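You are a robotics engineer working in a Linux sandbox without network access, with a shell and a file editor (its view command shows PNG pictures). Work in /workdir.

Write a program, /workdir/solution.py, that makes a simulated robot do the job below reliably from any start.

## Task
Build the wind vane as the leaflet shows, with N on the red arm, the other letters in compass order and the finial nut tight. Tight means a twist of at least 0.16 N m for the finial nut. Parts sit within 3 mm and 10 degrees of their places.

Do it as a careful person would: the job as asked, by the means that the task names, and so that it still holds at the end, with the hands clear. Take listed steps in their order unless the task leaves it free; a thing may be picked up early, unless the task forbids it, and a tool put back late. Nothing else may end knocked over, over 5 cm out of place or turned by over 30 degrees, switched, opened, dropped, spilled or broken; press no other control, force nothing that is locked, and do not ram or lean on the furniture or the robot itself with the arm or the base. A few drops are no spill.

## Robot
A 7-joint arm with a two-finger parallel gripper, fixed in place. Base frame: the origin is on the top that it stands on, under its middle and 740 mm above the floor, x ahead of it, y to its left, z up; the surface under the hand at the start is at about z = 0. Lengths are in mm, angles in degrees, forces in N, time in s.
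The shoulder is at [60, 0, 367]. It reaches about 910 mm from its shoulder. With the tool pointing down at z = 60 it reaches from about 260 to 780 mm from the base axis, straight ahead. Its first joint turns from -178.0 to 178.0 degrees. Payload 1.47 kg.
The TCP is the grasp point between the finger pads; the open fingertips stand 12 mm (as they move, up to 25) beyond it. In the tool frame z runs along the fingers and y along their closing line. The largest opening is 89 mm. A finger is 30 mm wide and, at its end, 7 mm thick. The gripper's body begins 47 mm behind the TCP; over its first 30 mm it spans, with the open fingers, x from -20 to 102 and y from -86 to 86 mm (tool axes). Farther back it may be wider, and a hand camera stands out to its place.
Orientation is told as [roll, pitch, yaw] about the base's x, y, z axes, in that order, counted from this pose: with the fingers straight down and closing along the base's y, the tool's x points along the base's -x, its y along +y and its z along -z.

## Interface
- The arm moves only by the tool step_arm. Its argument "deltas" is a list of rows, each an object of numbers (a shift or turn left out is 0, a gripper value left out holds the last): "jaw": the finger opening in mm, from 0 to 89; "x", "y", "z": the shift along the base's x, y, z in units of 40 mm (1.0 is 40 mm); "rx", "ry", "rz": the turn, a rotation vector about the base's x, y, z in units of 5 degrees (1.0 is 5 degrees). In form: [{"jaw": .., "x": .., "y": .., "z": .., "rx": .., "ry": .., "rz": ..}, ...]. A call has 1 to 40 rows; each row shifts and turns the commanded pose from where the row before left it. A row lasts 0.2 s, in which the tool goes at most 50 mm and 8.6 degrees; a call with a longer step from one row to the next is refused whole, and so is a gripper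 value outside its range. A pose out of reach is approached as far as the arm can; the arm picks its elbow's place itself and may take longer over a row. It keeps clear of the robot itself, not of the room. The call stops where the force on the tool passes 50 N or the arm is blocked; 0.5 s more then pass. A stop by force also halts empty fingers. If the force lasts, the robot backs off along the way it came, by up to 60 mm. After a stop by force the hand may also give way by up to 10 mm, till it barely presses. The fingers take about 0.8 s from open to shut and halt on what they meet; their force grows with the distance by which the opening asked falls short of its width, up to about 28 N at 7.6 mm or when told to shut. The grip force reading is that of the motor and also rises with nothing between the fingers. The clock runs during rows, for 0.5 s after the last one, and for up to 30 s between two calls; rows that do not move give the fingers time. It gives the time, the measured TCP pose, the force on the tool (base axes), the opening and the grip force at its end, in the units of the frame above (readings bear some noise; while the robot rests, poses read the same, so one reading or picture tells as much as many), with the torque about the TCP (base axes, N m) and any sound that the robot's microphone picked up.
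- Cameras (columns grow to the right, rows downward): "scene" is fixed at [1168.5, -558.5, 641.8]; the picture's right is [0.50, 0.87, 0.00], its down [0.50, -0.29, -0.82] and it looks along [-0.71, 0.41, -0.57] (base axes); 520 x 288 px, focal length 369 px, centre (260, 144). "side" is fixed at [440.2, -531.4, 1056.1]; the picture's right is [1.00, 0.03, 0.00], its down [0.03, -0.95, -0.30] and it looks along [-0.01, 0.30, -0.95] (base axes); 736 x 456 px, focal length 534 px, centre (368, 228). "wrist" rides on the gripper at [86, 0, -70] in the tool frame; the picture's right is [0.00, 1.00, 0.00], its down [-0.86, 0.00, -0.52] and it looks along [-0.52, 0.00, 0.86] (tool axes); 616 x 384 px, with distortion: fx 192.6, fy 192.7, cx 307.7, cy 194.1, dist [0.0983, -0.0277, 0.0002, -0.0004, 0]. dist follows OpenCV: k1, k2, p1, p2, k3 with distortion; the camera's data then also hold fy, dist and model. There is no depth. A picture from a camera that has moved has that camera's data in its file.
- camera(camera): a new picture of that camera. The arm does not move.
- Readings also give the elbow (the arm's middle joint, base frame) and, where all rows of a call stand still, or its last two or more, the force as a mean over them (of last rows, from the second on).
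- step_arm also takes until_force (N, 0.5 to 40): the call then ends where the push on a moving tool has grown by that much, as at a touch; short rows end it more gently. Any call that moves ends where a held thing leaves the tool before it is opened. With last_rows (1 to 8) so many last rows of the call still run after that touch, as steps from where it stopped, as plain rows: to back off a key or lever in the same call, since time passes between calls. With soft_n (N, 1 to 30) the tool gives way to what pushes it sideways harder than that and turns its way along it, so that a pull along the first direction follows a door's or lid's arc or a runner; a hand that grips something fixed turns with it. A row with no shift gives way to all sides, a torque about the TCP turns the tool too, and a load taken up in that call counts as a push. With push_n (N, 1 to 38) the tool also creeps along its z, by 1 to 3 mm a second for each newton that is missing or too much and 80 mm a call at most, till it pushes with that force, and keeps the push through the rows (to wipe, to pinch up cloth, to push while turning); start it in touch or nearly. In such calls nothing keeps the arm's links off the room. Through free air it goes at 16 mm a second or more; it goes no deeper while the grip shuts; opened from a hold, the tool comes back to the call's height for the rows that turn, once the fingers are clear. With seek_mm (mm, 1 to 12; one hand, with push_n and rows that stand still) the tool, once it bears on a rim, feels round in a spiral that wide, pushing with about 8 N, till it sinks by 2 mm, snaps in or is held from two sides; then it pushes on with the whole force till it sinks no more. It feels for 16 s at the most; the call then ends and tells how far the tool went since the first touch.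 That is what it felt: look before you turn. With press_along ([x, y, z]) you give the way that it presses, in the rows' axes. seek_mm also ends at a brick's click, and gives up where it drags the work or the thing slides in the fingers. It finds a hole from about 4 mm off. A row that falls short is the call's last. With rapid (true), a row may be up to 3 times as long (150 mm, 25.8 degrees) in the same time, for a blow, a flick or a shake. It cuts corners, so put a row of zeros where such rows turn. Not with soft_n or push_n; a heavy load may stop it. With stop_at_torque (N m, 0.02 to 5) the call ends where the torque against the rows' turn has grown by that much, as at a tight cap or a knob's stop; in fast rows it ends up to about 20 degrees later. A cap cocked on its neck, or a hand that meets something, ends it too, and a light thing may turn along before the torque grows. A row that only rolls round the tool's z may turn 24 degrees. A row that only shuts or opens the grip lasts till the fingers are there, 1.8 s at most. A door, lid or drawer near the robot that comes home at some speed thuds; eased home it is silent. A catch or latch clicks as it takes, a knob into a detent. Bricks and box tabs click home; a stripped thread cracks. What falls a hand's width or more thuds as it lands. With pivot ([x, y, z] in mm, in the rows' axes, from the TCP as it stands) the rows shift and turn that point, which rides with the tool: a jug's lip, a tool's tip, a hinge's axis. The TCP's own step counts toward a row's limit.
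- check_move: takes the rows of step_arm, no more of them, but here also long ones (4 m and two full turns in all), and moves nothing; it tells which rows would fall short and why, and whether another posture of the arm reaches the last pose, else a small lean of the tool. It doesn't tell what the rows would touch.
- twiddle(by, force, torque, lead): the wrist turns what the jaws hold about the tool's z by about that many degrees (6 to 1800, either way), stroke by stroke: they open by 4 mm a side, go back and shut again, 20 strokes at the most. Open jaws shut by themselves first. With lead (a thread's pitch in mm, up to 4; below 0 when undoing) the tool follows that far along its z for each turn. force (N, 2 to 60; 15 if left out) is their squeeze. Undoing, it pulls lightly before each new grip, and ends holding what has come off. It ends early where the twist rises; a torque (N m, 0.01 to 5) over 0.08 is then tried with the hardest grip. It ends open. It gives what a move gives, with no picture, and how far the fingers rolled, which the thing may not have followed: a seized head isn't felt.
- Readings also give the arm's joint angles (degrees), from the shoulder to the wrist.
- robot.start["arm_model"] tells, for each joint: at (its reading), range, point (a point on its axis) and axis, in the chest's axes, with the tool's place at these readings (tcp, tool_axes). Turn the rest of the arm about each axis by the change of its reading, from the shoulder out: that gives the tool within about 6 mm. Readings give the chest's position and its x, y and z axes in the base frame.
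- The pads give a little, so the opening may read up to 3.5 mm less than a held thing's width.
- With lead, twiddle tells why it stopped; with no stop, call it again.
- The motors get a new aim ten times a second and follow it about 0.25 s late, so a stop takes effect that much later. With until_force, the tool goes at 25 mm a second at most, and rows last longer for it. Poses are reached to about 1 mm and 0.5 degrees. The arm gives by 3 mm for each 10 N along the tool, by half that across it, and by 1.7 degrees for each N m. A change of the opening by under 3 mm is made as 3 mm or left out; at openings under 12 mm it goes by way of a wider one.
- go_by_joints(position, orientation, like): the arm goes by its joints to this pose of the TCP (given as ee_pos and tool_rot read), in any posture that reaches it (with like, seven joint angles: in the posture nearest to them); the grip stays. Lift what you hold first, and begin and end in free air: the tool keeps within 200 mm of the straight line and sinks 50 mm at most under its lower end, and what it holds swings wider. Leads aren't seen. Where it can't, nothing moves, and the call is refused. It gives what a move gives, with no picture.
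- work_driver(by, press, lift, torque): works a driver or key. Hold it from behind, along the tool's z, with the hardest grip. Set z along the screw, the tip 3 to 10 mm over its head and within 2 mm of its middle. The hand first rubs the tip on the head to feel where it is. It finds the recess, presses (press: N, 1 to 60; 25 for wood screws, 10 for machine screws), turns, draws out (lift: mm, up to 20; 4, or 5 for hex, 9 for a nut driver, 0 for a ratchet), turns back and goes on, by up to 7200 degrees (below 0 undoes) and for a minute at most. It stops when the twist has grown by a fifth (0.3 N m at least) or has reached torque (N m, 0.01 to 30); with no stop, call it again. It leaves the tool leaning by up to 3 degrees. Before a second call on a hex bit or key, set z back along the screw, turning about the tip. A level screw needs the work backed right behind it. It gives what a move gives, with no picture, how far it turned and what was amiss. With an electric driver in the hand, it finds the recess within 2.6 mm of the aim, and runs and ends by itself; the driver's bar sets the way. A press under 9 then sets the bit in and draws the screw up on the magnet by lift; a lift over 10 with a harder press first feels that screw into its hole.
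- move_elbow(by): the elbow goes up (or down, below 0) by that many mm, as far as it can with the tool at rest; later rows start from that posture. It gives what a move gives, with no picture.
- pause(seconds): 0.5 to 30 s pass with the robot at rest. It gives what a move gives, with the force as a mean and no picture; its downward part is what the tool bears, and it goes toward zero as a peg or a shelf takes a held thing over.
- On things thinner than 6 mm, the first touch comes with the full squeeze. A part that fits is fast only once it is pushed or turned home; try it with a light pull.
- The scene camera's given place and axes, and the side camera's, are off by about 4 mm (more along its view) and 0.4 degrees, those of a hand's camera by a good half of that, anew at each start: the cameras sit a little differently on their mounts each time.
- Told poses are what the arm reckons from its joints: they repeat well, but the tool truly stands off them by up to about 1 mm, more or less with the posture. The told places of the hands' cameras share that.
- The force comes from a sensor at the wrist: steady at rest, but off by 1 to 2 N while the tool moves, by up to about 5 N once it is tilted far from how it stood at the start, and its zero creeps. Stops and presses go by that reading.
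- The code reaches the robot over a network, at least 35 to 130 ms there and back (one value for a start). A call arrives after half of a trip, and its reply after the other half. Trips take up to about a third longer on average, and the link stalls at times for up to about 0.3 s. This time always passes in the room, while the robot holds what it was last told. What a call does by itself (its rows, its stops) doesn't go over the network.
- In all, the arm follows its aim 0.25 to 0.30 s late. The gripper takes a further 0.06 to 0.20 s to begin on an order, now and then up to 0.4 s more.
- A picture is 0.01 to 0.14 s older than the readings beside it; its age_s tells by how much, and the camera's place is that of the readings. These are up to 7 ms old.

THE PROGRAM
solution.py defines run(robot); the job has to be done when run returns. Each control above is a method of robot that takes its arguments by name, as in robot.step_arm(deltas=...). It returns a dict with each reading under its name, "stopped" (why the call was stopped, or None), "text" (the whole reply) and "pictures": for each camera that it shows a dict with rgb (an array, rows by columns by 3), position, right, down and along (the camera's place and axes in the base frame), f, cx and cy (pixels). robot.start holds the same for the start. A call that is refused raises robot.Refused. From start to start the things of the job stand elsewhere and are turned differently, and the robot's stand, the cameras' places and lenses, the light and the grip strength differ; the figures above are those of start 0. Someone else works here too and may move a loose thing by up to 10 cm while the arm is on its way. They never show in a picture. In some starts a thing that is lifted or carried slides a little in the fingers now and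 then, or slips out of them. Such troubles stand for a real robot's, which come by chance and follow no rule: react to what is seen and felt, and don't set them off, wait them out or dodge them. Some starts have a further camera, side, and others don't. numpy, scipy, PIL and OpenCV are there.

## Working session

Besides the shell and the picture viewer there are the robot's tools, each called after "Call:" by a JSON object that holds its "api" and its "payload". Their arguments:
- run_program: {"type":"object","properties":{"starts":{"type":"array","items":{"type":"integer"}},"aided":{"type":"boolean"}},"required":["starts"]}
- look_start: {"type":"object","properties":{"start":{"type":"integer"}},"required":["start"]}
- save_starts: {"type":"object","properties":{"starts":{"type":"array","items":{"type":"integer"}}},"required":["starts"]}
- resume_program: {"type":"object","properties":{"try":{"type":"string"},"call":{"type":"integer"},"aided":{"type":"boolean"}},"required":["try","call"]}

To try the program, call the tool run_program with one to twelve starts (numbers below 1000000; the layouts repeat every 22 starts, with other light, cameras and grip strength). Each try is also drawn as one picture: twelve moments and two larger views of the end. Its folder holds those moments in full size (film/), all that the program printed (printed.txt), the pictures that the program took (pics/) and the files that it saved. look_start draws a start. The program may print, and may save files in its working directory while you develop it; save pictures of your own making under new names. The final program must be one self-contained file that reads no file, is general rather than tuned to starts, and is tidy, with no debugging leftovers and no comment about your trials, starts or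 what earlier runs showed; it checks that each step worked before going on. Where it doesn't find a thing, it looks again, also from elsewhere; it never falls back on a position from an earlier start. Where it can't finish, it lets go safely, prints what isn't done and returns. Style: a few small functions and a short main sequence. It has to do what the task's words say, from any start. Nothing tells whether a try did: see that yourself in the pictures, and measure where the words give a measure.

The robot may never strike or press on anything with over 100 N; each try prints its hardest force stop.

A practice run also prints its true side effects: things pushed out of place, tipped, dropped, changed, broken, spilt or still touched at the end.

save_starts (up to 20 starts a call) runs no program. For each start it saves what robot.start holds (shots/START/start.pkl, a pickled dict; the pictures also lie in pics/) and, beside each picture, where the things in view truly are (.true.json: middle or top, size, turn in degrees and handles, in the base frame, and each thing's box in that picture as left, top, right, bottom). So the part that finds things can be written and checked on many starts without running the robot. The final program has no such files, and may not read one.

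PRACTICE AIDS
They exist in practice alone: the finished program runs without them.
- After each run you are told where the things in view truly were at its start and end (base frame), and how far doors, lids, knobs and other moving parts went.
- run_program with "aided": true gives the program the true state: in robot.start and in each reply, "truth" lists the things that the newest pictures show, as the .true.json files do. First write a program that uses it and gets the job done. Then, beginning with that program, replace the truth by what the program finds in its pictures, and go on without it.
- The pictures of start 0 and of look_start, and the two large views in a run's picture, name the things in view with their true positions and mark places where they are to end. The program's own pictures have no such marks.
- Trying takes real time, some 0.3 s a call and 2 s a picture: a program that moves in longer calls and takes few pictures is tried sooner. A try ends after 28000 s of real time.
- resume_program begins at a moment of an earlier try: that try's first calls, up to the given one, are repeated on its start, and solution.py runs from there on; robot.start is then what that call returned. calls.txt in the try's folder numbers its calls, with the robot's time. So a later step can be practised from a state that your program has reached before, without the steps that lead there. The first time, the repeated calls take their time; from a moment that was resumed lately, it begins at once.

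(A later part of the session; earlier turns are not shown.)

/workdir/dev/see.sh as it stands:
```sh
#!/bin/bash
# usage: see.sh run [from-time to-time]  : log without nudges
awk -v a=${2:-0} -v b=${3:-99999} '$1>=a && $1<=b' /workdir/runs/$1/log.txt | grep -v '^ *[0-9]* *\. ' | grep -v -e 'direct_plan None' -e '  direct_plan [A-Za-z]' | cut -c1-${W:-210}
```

Call:
{"api": "run_program", "payload": {"starts": [159,162,163,164,165,166,167,168,169,170,171,172], "aided": true}}

```text
start 159: the program ran to its end; ended at 2044 s after 1114 calls; force stops 0; side effects: none; picture: runs/044_start159/film.png
truly, at the start (base frame, mm): north letter middle [25.0, -222.0, 27.0], turned -62.0 degrees; east letter middle [83.0, -278.0, 27.0], turned 91.0 degrees; south letter middle [120.0, -173.0, 27.0], turned 109.0 degrees; west letter middle [95.0, -327.0, 27.0], turned -10.0 degrees; ball bearing middle [261.0, -62.0, 5.0], turned 100.0 degrees; cup hub middle [113.0, -393.0, 11.0], turned 10.0 degrees; wind scoop middle [660.0, -101.0, 9.0], turned -60.0 degrees; wind scoop middle [592.0, -268.0, 21.0], turned 80.0 degrees; wind scoop middle [632.0, -396.0, 9.0], turned -44.0 degrees; hub cover middle [752.0, -44.0, 15.0], turned 125.0 degrees; fish vane middle [320.0, -379.0, 32.0], turned -175.0 degrees; finial nut middle [509.0, -295.0, 14.0], turned -148.0 degrees; compass cross middle [350.0, -215.0, 73.0], turned 0.0 degrees; cup board middle [614.0, -277.0, 10.0], turned -5.0 degrees; vane rest middle [356.0, -381.0, 12.0], turned -3.0 degrees; leaflet middle [373.0, 139.0, 133.0], turned -2.0 degrees
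truly, at the end (base frame, mm): north letter middle [349.0, -110.0, 41.0], turned 1.0 degrees; east letter middle [454.0, -215.0, 41.0], turned 0.0 degrees; south letter middle [349.0, -320.0, 41.0], turned 0.0 degrees; west letter middle [245.0, -215.0, 41.0], turned 179.0 degrees; ball bearing middle [349.0, -215.0, 55.0], turned 0.0 degrees; cup hub middle [349.0, -215.0, 71.0], turned -1.0 degrees; wind scoop middle [390.0, -189.0, 85.0], turned 29.0 degrees; wind scoop middle [350.0, -263.0, 85.0], turned -91.0 degrees; wind scoop middle [306.0, -192.0, 85.0], turned 149.0 degrees; hub cover middle [350.0, -215.0, 97.0], turned 77.0 degrees; fish vane middle [338.0, -215.0, 132.0], turned 1.0 degrees; finial nut middle [349.0, -215.0, 148.0], turned -96.0 degrees; compass cross middle [349.0, -215.0, 73.0], turned 0.0 degrees; vane rest middle [356.0, -381.0, 12.0], turned -3.0 degrees; cup board middle [614.0, -277.0, 10.0], turned -5.0 degrees; leaflet middle [373.0, 139.0, 133.0], turned -2.0 degrees
scoop 3: it does not go on
The wind vane is built.

start 162: the program ran to its end; ended at 2255 s after 1279 calls; force stops 0; side effects: none; picture: runs/044_start162/film.png
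truly, at the start (base frame, mm): north letter middle [279.0, 96.0, 27.0], turned 9.0 degrees; east letter middle [242.0, 272.0, 27.0], turned -63.0 degrees; south letter middle [168.0, -52.0, 27.0], turned 31.0 degrees; west letter middle [291.0, 20.0, 27.0], turned -153.0 degrees; ball bearing middle [347.0, -88.0, 5.0], turned -25.0 degrees; cup hub middle [191.0, 23.0, 11.0], turned 17.0 degrees; wind scoop middle [665.0, 193.0, 9.0], turned 164.0 degrees; wind scoop middle [729.0, 410.0, 9.0], turned -44.0 degrees; wind scoop middle [550.0, 614.0, 9.0], turned 19.0 degrees; hub cover middle [464.0, 452.0, 15.0], turned -38.0 degrees; fish vane middle [547.0, 40.0, 32.0], turned 45.0 degrees; finial nut middle [563.0, 440.0, 14.0], turned -123.0 degrees; vane rest middle [547.0, 40.0, 12.0], turned 45.0 degrees; compass cross middle [435.0, 202.0, 73.0], turned 45.0 degrees
truly, at the end (base frame, mm): north letter middle [360.0, 276.0, 41.0], turned 45.0 degrees; east letter middle [508.0, 276.0, 41.0], turned 45.0 degrees; south letter middle [508.0, 128.0, 41.0], turned 46.0 degrees; west letter middle [360.0, 128.0, 41.0], turned -134.0 degrees; cup hub middle [434.0, 202.0, 71.0], turned 45.0 degrees; wind scoop middle [445.0, 249.0, 85.0], turned 75.0 degrees; wind scoop middle [469.0, 169.0, 85.0], turned -45.0 degrees; wind scoop middle [388.0, 188.0, 85.0], turned -165.0 degrees; hub cover middle [434.0, 202.0, 97.0], turned 56.0 degrees; fish vane middle [426.0, 194.0, 132.0], turned 45.0 degrees; finial nut middle [434.0, 202.0, 148.0], turned -31.0 degrees; compass cross middle [434.0, 202.0, 73.0], turned 45.0 degrees; vane rest middle [546.0, 39.0, 12.0], turned 45.0 degrees; cup board middle [639.0, 325.0, 10.0], turned 43.0 degrees; leaflet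 middle [190.0, 444.0, 133.0], turned 40.0 degrees
N: the held thing left the tool; the commanded pose is now the measured one
N: it slipped out
N: it slipped out
The wind vane is built.

start 163: the program ran to its end; ended at 1610 s after 915 calls; force stops 0; side effects: none; picture: runs/044_start163/film.png
truly, at the start (base frame, mm): north letter middle [698.0, -198.0, 27.0], turned -180.0 degrees; east letter middle [722.0, 114.0, 27.0], turned -134.0 degrees; south letter middle [549.0, 189.0, 27.0], turned -7.0 degrees; west letter middle [808.0, -60.0, 27.0], turned 177.0 degrees; ball bearing middle [557.0, -218.0, 5.0], turned -27.0 degrees; cup hub middle [837.0, -208.0, 11.0], turned 177.0 degrees; wind scoop middle [315.0, 133.0, 9.0], turned 21.0 degrees; wind scoop middle [408.0, -47.0, 9.0], turned -61.0 degrees; wind scoop middle [367.0, -152.0, 9.0], turned -29.0 degrees; hub cover middle [217.0, -159.0, 15.0], turned -65.0 degrees; fish vane middle [560.0, 141.0, 32.0], turned -179.0 degrees; finial nut middle [486.0, -218.0, 14.0], turned 118.0 degrees; cup board middle [305.0, -15.0, 10.0], turned 180.0 degrees; leaflet middle [576.0, -373.0, 133.0], turned 175.0 degrees; compass cross middle [550.0, -35.0, 73.0], turned -180.0 degrees
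truly, at the end (base frame, mm): north letter middle [550.0, -139.0, 41.0], turned -179.0 degrees; east letter middle [445.0, -34.0, 41.0], turned -180.0 degrees; south letter middle [550.0, 70.0, 41.0], turned -179.0 degrees; west letter middle [655.0, -35.0, 41.0], turned -180.0 degrees; ball bearing middle [550.0, -35.0, 55.0], turned 60.0 degrees; cup hub middle [550.0, -35.0, 71.0], turned -179.0 degrees; wind scoop middle [548.0, 13.0, 85.0], turned 90.0 degrees; wind scoop middle [593.0, -57.0, 85.0], turned -29.0 degrees; wind scoop middle [509.0, -61.0, 85.0], turned -150.0 degrees; hub cover middle [550.0, -35.0, 97.0], turned -50.0 degrees; fish vane middle [561.0, -35.0, 132.0], turned -180.0 degrees; finial nut middle [550.0, -35.0, 148.0], turned -145.0 degrees; compass cross middle [550.0, -35.0, 73.0], turned 180.0 degrees; leaflet middle [576.0, -373.0, 133.0], turned 175.0 degrees; vane rest middle [561.0, 141.0, 12.0], turned -179.0 degrees; cup board middle [305.0, -15.0, 10.0], turned 180.0 degrees
The wind vane is built.

start 164: the program ran to its end; ended at 1820 s after 970 calls; force stops 0; side effects: none; picture: runs/044_start164/film.png
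truly, at the start (base frame, mm): north letter middle [255.0, 88.0, 27.0], turned 129.0 degrees; east letter middle [225.0, -198.0, 27.0], turned -131.0 degrees; south letter middle [328.0, -178.0, 27.0], turned -84.0 degrees; west letter middle [267.0, -102.0, 27.0], turned -2.0 degrees; ball bearing middle [368.0, 292.0, 5.0], turned -109.0 degrees; cup hub middle [423.0, -139.0, 11.0], turned 134.0 degrees; wind scoop middle [541.0, 257.0, 12.0], turned -62.0 degrees; wind scoop middle [614.0, 145.0, 9.0], turned 139.0 degrees; wind scoop middle [576.0, 515.0, 9.0], turned 10.0 degrees; hub cover middle [493.0, 400.0, 15.0], turned 86.0 degrees; fish vane middle [544.0, -9.0, 32.0], turned 35.0 degrees; finial nut middle [743.0, 359.0, 14.0], turned 60.0 degrees; leaflet middle [250.0, 431.0, 133.0], turned 38.0 degrees; compass cross middle [435.0, 131.0, 73.0], turned 45.0 degrees; cup board middle [596.0, 291.0, 10.0], turned 39.0 degrees
truly, at the end (base frame, mm): north letter middle [360.0, 205.0, 41.0], turned 45.0 degrees; east letter middle [508.0, 204.0, 41.0], turned 44.0 degrees; south letter middle [509.0, 56.0, 41.0], turned 45.0 degrees; west letter middle [360.0, 56.0, 41.0], turned 46.0 degrees; ball bearing middle [434.0, 130.0, 55.0], turned 139.0 degrees; cup hub middle [434.0, 130.0, 71.0], turned -77.0 degrees; wind scoop middle [468.0, 96.0, 85.0], turned -47.0 degrees; wind scoop middle [387.0, 117.0, 85.0], turned -167.0 degrees; wind scoop middle [446.0, 177.0, 85.0], turned 73.0 degrees; hub cover middle [434.0, 130.0, 97.0], turned 140.0 degrees; fish vane middle [426.0, 122.0, 132.0], turned 45.0 degrees; finial nut middle [434.0, 130.0, 148.0], turned -136.0 degrees; compass cross middle [434.0, 130.0, 73.0], turned 45.0 degrees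; vane rest middle [543.0, -10.0, 12.0], turned 35.0 degrees; cup board middle [596.0, 291.0, 10.0], turned 39.0 degrees; leaflet middle [250.0, 431.0, 133.0], turned 38.0 degrees
scoop 2: it is not where it was
scoop 2: it is not where it was
The wind vane is built.

start 165: the program ran to its end; ended at 745 s after 467 calls; force stops 15, the hardest at 100 N; side effects: wv cup0 on the floor; wv rest on the floor; wv fish on the floor; wv rest was pushed out of place; picture: runs/044_start165/film.png
truly, at the start (base frame, mm): north letter middle [249.0, -140.0, 27.0], turned 115.0 degrees; east letter middle [112.0, -195.0, 27.0], turned -89.0 degrees; south letter middle [313.0, -122.0, 27.0], turned 119.0 degrees; west letter middle [215.0, -78.0, 27.0], turned -61.0 degrees; ball bearing middle [196.0, 128.0, 5.0], turned -9.0 degrees; cup hub middle [220.0, -205.0, 11.0], turned 109.0 degrees; wind scoop middle [716.0, 153.0, 10.0], turned 72.0 degrees; wind scoop middle [300.0, 139.0, 15.0], turned 26.0 degrees; wind scoop middle [533.0, 226.0, 30.0], turned -114.0 degrees; hub cover middle [509.0, 329.0, 15.0], turned -39.0 degrees; fish vane middle [371.0, -230.0, 20.0], turned 51.0 degrees; finial nut middle [576.0, 398.0, 14.0], turned -166.0 degrees; vane rest middle [448.0, -98.0, 12.0], turned 45.0 degrees; compass cross middle [364.0, 60.0, 73.0], turned 45.0 degrees; cup board middle [602.0, 210.0, 10.0], turned 69.0 degrees
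truly, at the end (base frame, mm): north letter middle [337.0, 376.0, 27.0], turned -70.0 degrees; east letter middle [-119.0, -265.0, 27.0], turned -123.0 degrees; south letter middle [273.0, -320.0, 27.0], turned 177.0 degrees; west letter middle [121.0, -120.0, 27.0], turned 130.0 degrees; ball bearing middle [196.0, 128.0, 5.0], turned -9.0 degrees; cup hub middle [-102.0, -320.0, 11.0], turned 104.0 degrees; wind scoop middle [677.0, -272.0, -731.0], turned -164.0 degrees; wind scoop middle [-61.0, -249.0, 18.0], turned 56.0 degrees; wind scoop middle [652.0, 184.0, 21.0], turned -119.0 degrees; hub cover middle [630.0, 323.0, 15.0], turned -7.0 degrees; fish vane middle [551.0, -391.0, -731.0], turned 137.0 degrees; finial nut middle [577.0, 398.0, 14.0], turned -166.0 degrees; compass cross middle [13.0, -287.0, 73.0], turned 59.0 degrees; tape measure middle [-276.0, -36.0, 33.0], turned 57.0 degrees
N: the jaws missed it
E: it is not where it was
E: the jaws missed it
E: that was S
E: that was S
E: that was S
E: that was S
E: that was S
E: that was S
E: the jaws missed it
E: the arm was blocked (hand on something outside); the commanded pose is now the measured one
E: the hand met something
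E: the jaws missed it
E: the jaws missed it
E: the jaws missed it
E: the jaws missed it
Not done: E, W, S, bearing, hub, scoop 1, scoop 2, scoop 3, cover, vane, nut

start 166: the program ran to its end; ended at 1858 s after 1043 calls; force stops 1, the hardest at 50 N; side effects: none; picture: runs/044_start166/film.png
truly, at the start (base frame, mm): north letter middle [753.0, -241.0, 27.0], turned -87.0 degrees; east letter middle [492.0, 80.0, 27.0], turned 176.0 degrees; south letter middle [743.0, -135.0, 27.0], turned -66.0 degrees; west letter middle [751.0, -86.0, 27.0], turned -22.0 degrees; ball bearing middle [619.0, -313.0, 5.0], turned 109.0 degrees; cup hub middle [876.0, -157.0, 11.0], turned 147.0 degrees; wind scoop middle [200.0, -231.0, 9.0], turned -43.0 degrees; wind scoop middle [366.0, -93.0, 9.0], turned 90.0 degrees; wind scoop middle [305.0, -72.0, 21.0], turned -83.0 degrees; hub cover middle [222.0, -393.0, 15.0], turned 132.0 degrees; fish vane middle [778.0, 52.0, 20.0], turned 8.0 degrees; finial nut middle [377.0, 10.0, 14.0], turned 68.0 degrees; vane rest middle [550.0, 35.0, 12.0], turned 180.0 degrees; compass cross middle [550.0, -135.0, 73.0], turned -180.0 degrees; cup board middle [295.0, -128.0, 10.0], turned -179.0 degrees
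truly, at the end (base frame, mm): north letter middle [549.0, -240.0, 41.0], turned 180.0 degrees; east letter middle [444.0, -135.0, 41.0], turned -179.0 degrees; south letter middle [549.0, -30.0, 41.0], turned 180.0 degrees; west letter middle [654.0, -135.0, 41.0], turned -1.0 degrees; ball bearing middle [549.0, -135.0, 55.0], turned 106.0 degrees; cup hub middle [549.0, -135.0, 71.0], turned -61.0 degrees; wind scoop middle [508.0, -160.0, 85.0], turned -151.0 degrees; wind scoop middle [592.0, -157.0, 85.0], turned -31.0 degrees; wind scoop middle [548.0, -86.0, 85.0], turned 89.0 degrees; hub cover middle [549.0, -135.0, 97.0], turned -147.0 degrees; fish vane middle [560.0, -135.0, 132.0], turned -180.0 degrees; finial nut middle [549.0, -135.0, 148.0], turned -154.0 degrees; compass cross middle [549.0, -135.0, 73.0], turned 180.0 degrees; leaflet middle [573.0, -466.0, 133.0], turned 174.0 degrees; vane rest middle [550.0, 35.0, 12.0], turned 180.0 degrees; cup board middle [295.0, -128.0, 10.0], turned -179.0 degrees
scoop 1: it does not sit on its seat
The wind vane is built.

start 167: the program ran to its end; ended at 1799 s after 1003 calls; force stops 0; side effects: none; picture: runs/044_start167/film.png
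truly, at the start (base frame, mm): north letter middle [734.0, -12.0, 27.0], turned 42.0 degrees; east letter middle [783.0, 346.0, 27.0], turned 156.0 degrees; south letter middle [737.0, 106.0, 27.0], turned -86.0 degrees; west letter middle [558.0, 390.0, 27.0], turned 0.0 degrees; ball bearing middle [709.0, 282.0, 5.0], turned -66.0 degrees; cup hub middle [782.0, 245.0, 11.0], turned 128.0 degrees; wind scoop middle [366.0, 230.0, 14.0], turned 12.0 degrees; wind scoop middle [556.0, 19.0, 9.0], turned 26.0 degrees; wind scoop middle [257.0, -68.0, 9.0], turned -127.0 degrees; hub cover middle [379.0, 45.0, 15.0], turned 82.0 degrees; fish vane middle [550.0, 333.0, 32.0], turned -175.0 degrees; finial nut middle [173.0, 50.0, 14.0], turned 179.0 degrees; leaflet middle [571.0, -186.0, 133.0], turned -180.0 degrees; compass cross middle [550.0, 165.0, 73.0], turned 180.0 degrees; cup board middle [305.0, 185.0, 10.0], turned -180.0 degrees
truly, at the end (base frame, mm): north letter middle [550.0, 60.0, 41.0], turned 179.0 degrees; east letter middle [445.0, 165.0, 41.0], turned -180.0 degrees; south letter middle [550.0, 270.0, 41.0], turned 179.0 degrees; west letter middle [655.0, 165.0, 41.0], turned 0.0 degrees; ball bearing middle [550.0, 165.0, 55.0], turned 39.0 degrees; cup hub middle [550.0, 165.0, 71.0], turned 176.0 degrees; wind scoop middle [551.0, 213.0, 85.0], turned 86.0 degrees; wind scoop middle [591.0, 139.0, 85.0], turned -34.0 degrees; wind scoop middle [507.0, 142.0, 85.0], turned -154.0 degrees; hub cover middle [550.0, 165.0, 97.0], turned -4.0 degrees; fish vane middle [561.0, 164.0, 132.0], turned 180.0 degrees; finial nut middle [550.0, 165.0, 148.0], turned 147.0 degrees; compass cross middle [550.0, 165.0, 73.0], turned -180.0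 degrees; vane rest middle [551.0, 333.0, 12.0], turned -175.0 degrees; leaflet middle [571.0, -186.0, 133.0], turned -180.0 degrees; cup board middle [305.0, 185.0, 10.0], turned -180.0 degrees
hub: the held thing left the tool; the commanded pose is now the measured one
The wind vane is built.

start 168: the program ran to its end; ended at 1954 s after 1152 calls; force stops 0; side effects: none; picture: runs/044_start168/film.png
truly, at the start (base frame, mm): north letter middle [892.0, 46.0, 27.0], turned -133.0 degrees; east letter middle [803.0, -110.0, 27.0], turned 113.0 degrees; south letter middle [583.0, -235.0, 27.0], turned -26.0 degrees; west letter middle [724.0, 95.0, 27.0], turned -174.0 degrees; ball bearing middle [777.0, 98.0, 5.0], turned -109.0 degrees; cup hub middle [722.0, -164.0, 11.0], turned -167.0 degrees; wind scoop middle [283.0, 91.0, 9.0], turned 33.0 degrees; wind scoop middle [272.0, 12.0, 17.0], turned -22.0 degrees; wind scoop middle [353.0, -214.0, 9.0], turned 142.0 degrees; hub cover middle [233.0, -203.0, 15.0], turned 68.0 degrees; fish vane middle [425.0, 135.0, 32.0], turned 0.0 degrees; finial nut middle [323.0, -332.0, 14.0], turned 158.0 degrees; cup board middle [308.0, -30.0, 10.0], turned 148.0 degrees; compass cross middle [550.0, -35.0, 73.0], turned -180.0 degrees; leaflet middle [667.0, -375.0, 133.0], turned -178.0 degrees
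truly, at the end (base frame, mm): north letter middle [548.0, -139.0, 41.0], turned -180.0 degrees; east letter middle [444.0, -34.0, 41.0], turned 180.0 degrees; south letter middle [549.0, 70.0, 41.0], turned -180.0 degrees; west letter middle [653.0, -35.0, 41.0], turned 179.0 degrees; ball bearing middle [548.0, -34.0, 55.0], turned 148.0 degrees; cup hub middle [548.0, -34.0, 71.0], turned -62.0 degrees; wind scoop middle [548.0, 14.0, 85.0], turned 88.0 degrees; wind scoop middle [506.0, -58.0, 85.0], turned -152.0 degrees; wind scoop middle [590.0, -58.0, 85.0], turned -32.0 degrees; hub cover middle [548.0, -34.0, 97.0], turned 89.0 degrees; fish vane middle [559.0, -34.0, 132.0], turned -180.0 degrees; finial nut middle [548.0, -34.0, 148.0], turned 56.0 degrees; compass cross middle [548.0, -34.0, 73.0], turned 180.0 degrees; vane rest middle [512.0, 155.0, 12.0], turned -178.0 degrees; leaflet middle [667.0, -375.0, 133.0], turned -178.0 degrees; cup board middle [308.0, -30.0, 10.0], turned 148.0 degrees
N: the held thing left the tool; the commanded pose is now the measured one
The wind vane is built.

start 169: the program ran to its end; ended at 1575 s after 906 calls; force stops 0; side effects: none; picture: runs/044_start169/film.png
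truly, at the start (base frame, mm): north letter middle [722.0, 157.0, 27.0], turned 32.0 degrees; east letter middle [810.0, 28.0, 27.0], turned 148.0 degrees; south letter middle [890.0, 109.0, 27.0], turned 169.0 degrees; west letter middle [753.0, -2.0, 27.0], turned 87.0 degrees; ball bearing middle [673.0, -214.0, 5.0], turned -153.0 degrees; cup hub middle [850.0, -115.0, 11.0], turned -158.0 degrees; wind scoop middle [291.0, 122.0, 9.0], turned -139.0 degrees; wind scoop middle [371.0, 152.0, 9.0], turned 76.0 degrees; wind scoop middle [293.0, -28.0, 21.0], turned 81.0 degrees; hub cover middle [238.0, -277.0, 15.0], turned -27.0 degrees; fish vane middle [543.0, 133.0, 32.0], turned 176.0 degrees; finial nut middle [431.0, -218.0, 14.0], turned -52.0 degrees; cup board middle [333.0, -68.0, 10.0], turned -175.0 degrees; leaflet middle [643.0, -372.0, 133.0], turned -178.0 degrees; compass cross middle [550.0, -35.0, 73.0], turned -180.0 degrees
truly, at the end (base frame, mm): north letter middle [549.0, -140.0, 41.0], turned 179.0 degrees; east letter middle [445.0, -35.0, 41.0], turned 180.0 degrees; south letter middle [550.0, 70.0, 41.0], turned -180.0 degrees; west letter middle [655.0, -36.0, 41.0], turned 1.0 degrees; ball bearing middle [550.0, -36.0, 55.0], turned -122.0 degrees; cup hub middle [550.0, -35.0, 71.0], turned -62.0 degrees; wind scoop middle [592.0, -59.0, 85.0], turned -32.0 degrees; wind scoop middle [508.0, -59.0, 85.0], turned -152.0 degrees; wind scoop middle [550.0, 13.0, 85.0], turned 88.0 degrees; hub cover middle [549.0, -36.0, 97.0], turned 54.0 degrees; fish vane middle [561.0, -36.0, 132.0], turned 180.0 degrees; finial nut middle [550.0, -36.0, 148.0], turned 14.0 degrees; compass cross middle [550.0, -36.0, 73.0], turned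 180.0 degrees; vane rest middle [544.0, 133.0, 12.0], turned 176.0 degrees; leaflet middle [643.0, -372.0, 133.0], turned -178.0 degrees; cup board middle [333.0, -68.0, 10.0], turned -175.0 degrees
The wind vane is built.

start 170: the program ran to its end; ended at 1844 s after 1076 calls; force stops 0; side effects: none; picture: runs/044_start170/film.png
truly, at the start (base frame, mm): north letter middle [349.0, 48.0, 27.0], turned 52.0 degrees; east letter middle [203.0, -34.0, 27.0], turned -136.0 degrees; south letter middle [283.0, 91.0, 27.0], turned -3.0 degrees; west letter middle [348.0, -34.0, 27.0], turned 127.0 degrees; ball bearing middle [394.0, 341.0, 5.0], turned -82.0 degrees; cup hub middle [177.0, 108.0, 11.0], turned 36.0 degrees; wind scoop middle [732.0, 240.0, 21.0], turned -142.0 degrees; wind scoop middle [741.0, 397.0, 10.0], turned 135.0 degrees; wind scoop middle [568.0, 562.0, 9.0], turned 76.0 degrees; hub cover middle [463.0, 507.0, 15.0], turned -127.0 degrees; fish vane middle [585.0, 37.0, 32.0], turned 50.0 degrees; finial nut middle [469.0, 417.0, 14.0], turned 161.0 degrees; compass cross middle [470.0, 166.0, 73.0], turned 45.0 degrees; vane rest middle [585.0, 37.0, 12.0], turned 50.0 degrees; leaflet middle [241.0, 368.0, 133.0], turned 53.0 degrees; cup board middle [716.0, 280.0, 10.0], turned 36.0 degrees
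truly, at the end (base frame, mm): north letter middle [395.0, 239.0, 41.0], turned 45.0 degrees; east letter middle [543.0, 239.0, 41.0], turned 45.0 degrees; south letter middle [543.0, 91.0, 41.0], turned 45.0 degrees; west letter middle [395.0, 91.0, 41.0], turned 45.0 degrees; ball bearing middle [469.0, 165.0, 55.0], turned -39.0 degrees; cup hub middle [468.0, 165.0, 71.0], turned 40.0 degrees; wind scoop middle [421.0, 155.0, 85.0], turned -171.0 degrees; wind scoop middle [483.0, 211.0, 85.0], turned 69.0 degrees; wind scoop middle [500.0, 129.0, 85.0], turned -50.0 degrees; hub cover middle [469.0, 165.0, 97.0], turned 166.0 degrees; fish vane middle [461.0, 157.0, 132.0], turned 45.0 degrees; finial nut middle [469.0, 165.0, 148.0], turned -174.0 degrees; compass cross middle [469.0, 165.0, 73.0], turned 45.0 degrees; vane rest middle [585.0, 37.0, 12.0], turned 50.0 degrees; cup board middle [716.0, 280.0, 10.0], turned 36.0 degrees; leaflet middle [240.0, 369.0, 133.0], turned 52.0 degrees
bearing: the jaws missed it
bearing: it is not where it was
The wind vane is built.

start 171: the program ran to its end; ended at 1072 s after 670 calls; force stops 0; side effects: none; picture: runs/044_start171/film.png
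truly, at the start (base frame, mm): north letter middle [293.0, 37.0, 27.0], turned -72.0 degrees; east letter middle [368.0, -33.0, 27.0], turned -103.0 degrees; south letter middle [203.0, -69.0, 27.0], turned 19.0 degrees; west letter middle [269.0, 258.0, 27.0], turned 16.0 degrees; ball bearing middle [248.0, -39.0, 5.0], turned -16.0 degrees; cup hub middle [220.0, 79.0, 11.0], turned 170.0 degrees; wind scoop middle [574.0, 280.0, 29.0], turned 71.0 degrees; wind scoop middle [645.0, 132.0, 9.0], turned -179.0 degrees; wind scoop middle [601.0, 486.0, 9.0], turned -5.0 degrees; hub cover middle [356.0, 556.0, 15.0], turned 117.0 degrees; fish vane middle [514.0, 36.0, 32.0], turned 48.0 degrees; finial nut middle [514.0, 455.0, 14.0], turned 85.0 degrees; vane rest middle [513.0, 36.0, 12.0], turned 48.0 degrees; compass cross middle [399.0, 166.0, 73.0], turned 45.0 degrees
truly, at the end (base frame, mm): north letter middle [326.0, 241.0, 41.0], turned 46.0 degrees; east letter middle [474.0, 241.0, 41.0], turned 46.0 degrees; south letter middle [203.0, -69.0, 27.0], turned 19.0 degrees; west letter middle [263.0, 380.0, 24.0], turned -9.0 degrees; ball bearing middle [248.0, -39.0, 5.0], turned -16.0 degrees; cup hub middle [252.0, 149.0, 11.0], turned 170.0 degrees; wind scoop middle [574.0, 280.0, 29.0], turned 71.0 degrees; wind scoop middle [645.0, 132.0, 9.0], turned -179.0 degrees; wind scoop middle [601.0, 486.0, 9.0], turned -5.0 degrees; hub cover middle [356.0, 556.0, 15.0], turned 117.0 degrees; fish vane middle [514.0, 36.0, 32.0], turned 48.0 degrees; finial nut middle [514.0, 455.0, 14.0], turned 85.0 degrees; leaflet middle [151.0, 416.0, 133.0], turned 46.0 degrees; compass cross middle [399.0, 166.0, 73.0], turned 45.0 degrees; cup board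 middle [569.0, 300.0, 10.0], turned 58.0 degrees; vane rest middle [513.0, 36.0, 12.0], turned 48.0 degrees
W: the held thing left the tool; the commanded pose is now the measured one
W: it is not to be seen
W: it is not to be seen
W: it is not to be seen
W: it is not to be seen
W: it is not to be seen
W: it is not to be seen
W: it is not to be seen
W: it is not to be seen
W: it is not to be seen
W: it is not where it was
W: it is not to be seen
W: it is not where it was
W: it is not where it was
W: it is not where it was
Not done: W, S, bearing, hub, scoop 1, scoop 2, scoop 3, cover, vane, nut

start 172: the program ran to its end; ended at 1804 s after 1017 calls; force stops 0; side effects: none; picture: runs/044_start172/film.png
truly, at the start (base frame, mm): north letter middle [362.0, 22.0, 27.0], turned 89.0 degrees; east letter middle [207.0, 128.0, 27.0], turned 124.0 degrees; south letter middle [440.0, -70.0, 27.0], turned -104.0 degrees; west letter middle [564.0, 18.0, 27.0], turned -120.0 degrees; ball bearing middle [267.0, -152.0, 5.0], turned 5.0 degrees; cup hub middle [241.0, 63.0, 11.0], turned 21.0 degrees; wind scoop middle [684.0, 211.0, 9.0], turned -44.0 degrees; wind scoop middle [745.0, 296.0, 9.0], turned 27.0 degrees; wind scoop middle [570.0, 280.0, 9.0], turned 141.0 degrees; hub cover middle [721.0, 449.0, 15.0], turned 108.0 degrees; fish vane middle [556.0, 82.0, 32.0], turned 45.0 degrees; finial nut middle [451.0, 533.0, 14.0], turned -152.0 degrees; leaflet middle [212.0, 494.0, 133.0], turned 38.0 degrees; compass cross middle [435.0, 202.0, 73.0], turned 45.0 degrees
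truly, at the end (base frame, mm): north letter middle [359.0, 275.0, 41.0], turned 45.0 degrees; east letter middle [507.0, 275.0, 41.0], turned 45.0 degrees; south letter middle [507.0, 127.0, 41.0], turned 45.0 degrees; west letter middle [359.0, 127.0, 41.0], turned -134.0 degrees; ball bearing middle [433.0, 201.0, 55.0], turned -96.0 degrees; cup hub middle [432.0, 201.0, 71.0], turned 42.0 degrees; wind scoop middle [445.0, 247.0, 85.0], turned 72.0 degrees; wind scoop middle [386.0, 189.0, 85.0], turned -168.0 degrees; wind scoop middle [466.0, 166.0, 85.0], turned -48.0 degrees; hub cover middle [432.0, 201.0, 97.0], turned -79.0 degrees; fish vane middle [425.0, 193.0, 132.0], turned 45.0 degrees; finial nut middle [433.0, 201.0, 148.0], turned 156.0 degrees; compass cross middle [433.0, 201.0, 73.0], turned 45.0 degrees; vane rest middle [555.0, 82.0, 12.0], turned 45.0 degrees; cup board middle [573.0, 373.0, 10.0], turned 55.0 degrees
The wind vane is built.
```

```bash
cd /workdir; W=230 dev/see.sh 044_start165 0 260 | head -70
```

```text
    0  survey
    3   shut 0.0 F [ 0.2 -0.7  0.1] lean 0
   10   -> look views[1, 2, 3] 1s
   10   -> search cross 0.51 err[-151.4  162.     0.1][  0.  -0. -94.] cross 0.49 err[-133.8  273.    -0. ][ -0.  -0. 156.] cross 0.49 err[-132.1  281.     0. ][  -0.   -0. -118.] 1s
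   14   -> look views[4, 5] 0s
   14   -> search cross 0.51 err[-156.2  218.6   -0. ][  -0.   -0. -112.] cross 0.51 err[-135.3  270.     0.1][ -0.   0. 159.] cross 0.51 err[-132.8  279.8   -0. ][  -0.   -0. -118.] 1s
   31   -> look views[6, 7] 1s
   31   -> search cross 0.51 err[-128.  277.    0.][ 0.  0. 66.] cross 0.51 err[-132.2  271.5    0. ][  0.   0. 159.] cross 0.51 err[-127.2  276.1    0. ][-0.  0. 67.] 1s
   38   -> look views[8, 9] 0s
   50     STOP the force on the tool passed its limit at 98 N (the readings are from after the stop); the commanded pose is now the measured one [256.5 640.6 196. ] [1.2 0.3 0.8] 10.0
   50    !! travel the force on the tool passed its limit at 98 N (the readings are from after the stop); the commanded pose is now the measured one
   60   -> look views[10, 11, 12, 13, 14, 15, 16, 17] 2s
   79   -> look views[18, 19, 20, 21] 1s
   79   fit cross [1, 2, 3, 4, 5, 6, 7, 8, 9, 10, 11, 12, 13, 14, 15, 16, 17, 18, 19, 20, 21] share 0.10 moved [-0.  -0.   0.1] [-0. -0.  0.] err[-147.8  244.8    0.1][  -0.   -0. -114.]
   79   CAL err[-147.8  244.8    0. ][  -0.    0. -114.] [ 0.  2. -2. -1.  0.  0. -0.] [-0.2 -1.   1.9] [-0.4  0.2  0.1] clarity 0.17
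   82   fit leaflet [1, 2, 3, 4, 5, 6, 7, 8, 9, 10, 11, 12, 13, 14, 15, 16, 17, 18, 19, 20, 21] share 0.76 moved [ 0.4 -1.1 -0. ] [ 0.1 -0.1  0. ] err[-386.5  599.2   86. ][ 0. -0. 77.]
   82   -> search board 3.37 err[-2.1  3.4 -0.1][ 0. -0. -1.] board 3.13 err[-2.1  3.4 -0.1][  0.  -0. 179.] board 2.56 err[10.3 -1.4 -0.1][ -0.   0. 179.] 2s
   82   -> search rest 4.06 err[ 0.3  3.6 -0.3][ 0.  0. -1.] rest 3.94 err[ 0.3  3.6 -0.3][  0.  -0. 179.] rest 3.94 err[ 0.3  3.6 -0.3][  0.  -0. 179.] 1s
   82   -> search N 2.88 err[0.9 2.9 0.1][ 0. -0. -2.] N 2.71 err[1.3 2.7 0. ][   0.    0. -180.] N 1.05 err[ 35.6 283.3  -0.1][  0.  -0. 120.] 1s
   82   -> search vane 3.52 err[0.2 5.4 0.4][-0. -0. -0.] vane 2.05 err[44.8 66.1  0.4][-0. -0.  2.] vane 1.87 err[55.3 82.3  0.4][   0.   -0. -174.] 2s
   82   -> search nut 2.85 err[-0.4  0.9  0.5]0.0 nut 2.85 err[-0.4  0.9  0.5]0.0 nut 2.84 err[-0.4  0.9  0.5]0.0 1s
   82   -> search scoop 2.90 err[ 1.8  1.1 -2.8][ 3. -1.  2.] scoop 2.89 err[ 1.7  1.1 -2.9][ 3. -1.  2.] scoop 2.42 err[ 3.2  3.7 -6.8][ 6. -1.  0.] 5s
   82   -> search S 3.22 err[ 0.2  4.4 -0.4][-0.  0.  1.] S 3.22 err[ 0.2  4.4 -0.3][-0.  0.  1.] W 3.12 err[0.7 2.2 0.2][ 0.  0. -2.] 4s
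   82   -> search hub 1.12 err[207.3 329.5  -0. ][ 0. 12.] hub 1.11 err[207.2 329.3  -0. ][0. 1.] hub 1.08 err[207.  329.4   0. ][ 0. 29.] 5s
   82   -> search cover 1.17 err[-267.6 -251.3    0.2]0.0 cover 1.17 err[-267.7 -251.3    0.2]0.0 cover 1.17 err[-270.3 -252.4    0.1]0.0 2s
   82   -> search bearing 3.77 err[-0.9  1.8  0.1]0.0 bearing 3.76 err[-0.9  1.8  0.1]0.0 bearing 3.76 err[-0.9  1.8  0.1]0.0 1s
   82   discovered rest err[ 0.3  3.6 -0.3][ 0.  0. -1.] | board err[-2.1  3.4 -0.1][ 0. -0. -1.] | vane err[0.2 5.4 0.4][-0. -0. -0.] | scoop 1 err[ 1.8  1.1 -2.8][ 3. -1.  2.] | N err[0.9 2.9 0.1][ 0. -0. -2.] | nut err[-0.4  0.
   82  advance N
   82   inspect N
  111      STOP the force on the tool passed its limit at 68 N (the readings are from after the stop); the commanded pose is now the measured one [ 294.1 -136.8  161. ] [-1.6  1.1  0.4] 0.0
  111     !! travel the force on the tool passed its limit at 68 N (the readings are from after the stop); the commanded pose is now the measured one
  112      STOP the force on the tool passed its limit at 67 N (the readings are from after the stop); the commanded pose is now the measured one [ 293.4 -137.8  156.8] [-1.1  0.2 -0.2] 0.0
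  112     !! travel the force on the tool passed its limit at 67 N (the readings are from after the stop); the commanded pose is now the measured one
  126      STOP the force on the tool passed its limit at 66 N (the readings are from after the stop); the commanded pose is now the measured one [ 272.  -159.3  124.8] [-0.6  0.3 -0.3] 0.0
  126     !! travel the force on the tool passed its limit at 66 N (the readings are from after the stop); the commanded pose is now the measured one
  127    -> look views[22, 23, 24] 2s
  127    -> search N 1.96 err[-1.3 28.8 -0.6][0. 0. 0.] N 1.12 err[-1.1  8.1  0. ][  -0.   -0. -130.] N 1.00 err[-1.1  8.5 -0. ][ 0.  0. 49.] 0s
  127    lose W
  127    lose scoop 3
  127    lose cover
  127    fit E [22, 23, 24] share 0.90 moved [-1.6  0.8 -0.4] [ 0.7 -0.3 -2.3] err[101.3  -4.6  -0.5][   1.    1. -162.]
  127    find_again W
  144     -> look views[25, 26, 27] 1s
  144     lose rest
  144     lose S
  144     lose hub
  144     lose vane
  144     -> search rest 0.36 err[ -63.8 -269.4    0. ][  0.   0. -81.] rest 0.34 err[ -63.8 -269.4    0. ][ 0. -0. 98.] rest 0.24 err[-421.8    2.4   -0. ][ 0. -0.  4.] 0s
  144     -> search vane 0.90 err[-248.   173.8  763.5][63. 65. -2.] vane 0.89 err[-250.2  181.   763.6][61. 66.  0.] vane 0.89 err[-357.9  221.   751.4][29. 88. 39.] 1s
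  144     -> search scoop 3.48 err[-1.1  1.8 -1.2][18.  8.  5.] scoop 3.47 err[-1.1  1.8 -1.3][18.  8.  5.] scoop 3.46 err[-1.1  1.7 -1.4][17.  8.  5.] 2s
  144     -> search W 3.69 err[-1.2  1.7 -0.2][ -0.  -0. 180.] S 2.21 err[-178.2  136.1   -0.5][-0. -0. 22.] S 2.21 err[-178.2  136.1   -0.5][-0. -0. 22.] 1s
  144     -> search hub 1.14 err[-60.8 108.8  12. ][  0. -38.] hub 1.13 err[-60.9 106.5  12. ][  0. -45.] hub 1.09 err[-60.5 106.4  12. ][  0. -30.] 2s
  144     -> search cover 1.60 err[-343.6 -527.4    0.1]0.0 cover 1.51 err[-343.7 -525.3    0.2]0.0 cover 1.51 err[-285.3 -443.5    0.2]0.0 1s
  144     discovered scoop 3 err[-1.1  1.8 -1.2][18.  8.  5.] | vane err[-244.4  174.5  751.6][59. 68.  4.] | W err[-1.2  1.7 -0.2][ -0.  -0. 180.] | cover err[-285.3 -443.5    0.2]0.0 | S err[-119.3   25.5   -0.5][   0.   -0. -14
  144    -> find_again True 8s
  144    find_again cover
  167     -> look views[28, 29, 30] 1s
  167     lose scoop 1
  167     -> search rest 1.05 err[112.9 367.3  -0.1][   0.    0. -152.] rest 0.54 err[150.7 324.5  -0. ][ -0.  -0. 155.] rest 0.47 err[143.3 326.9   0.1][ -0.   0. -19.] 0s
  167     -> search scoop 3.59 err[  6.8 -16.2  -5.9][ 6. 11. 58.] scoop 2.99 err[ 12.8 -19.3  -6.3][-28. -17.  44.] scoop 2.70 err[ 11.  -21.6  -6.5][ 1. 15. 73.] 0s
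  167     discovered rest err[112.9 367.3  -0.1][   0.    0. -152.] | scoop 1 err[  6.8 -16.2  -5.9][ 6. 11. 58.] |
  167    -> find_again True 2s
  167    find_again scoop 3
  182     -> look views[31, 32, 33] 1s
  182     discovered
  182    -> find_again True 1s
  182   -> direct_plan Plan(Hold(w28 c41 skew0) lean 10 at [335.1 375.7  14. ] up [-0. -0.  1.]) 2s
  182   grip N Hold(w28 c41 skew0)
  190    fit N [34] share 0.95 moved [-0.2  1.3 -0.1] [-0.2 -0.4 -1.2] err[-1.5 30.2 -0.7][-0. -0. -1.]
  196    shut 0.0 F [-0.2 -1.   0. ] lean 10
```

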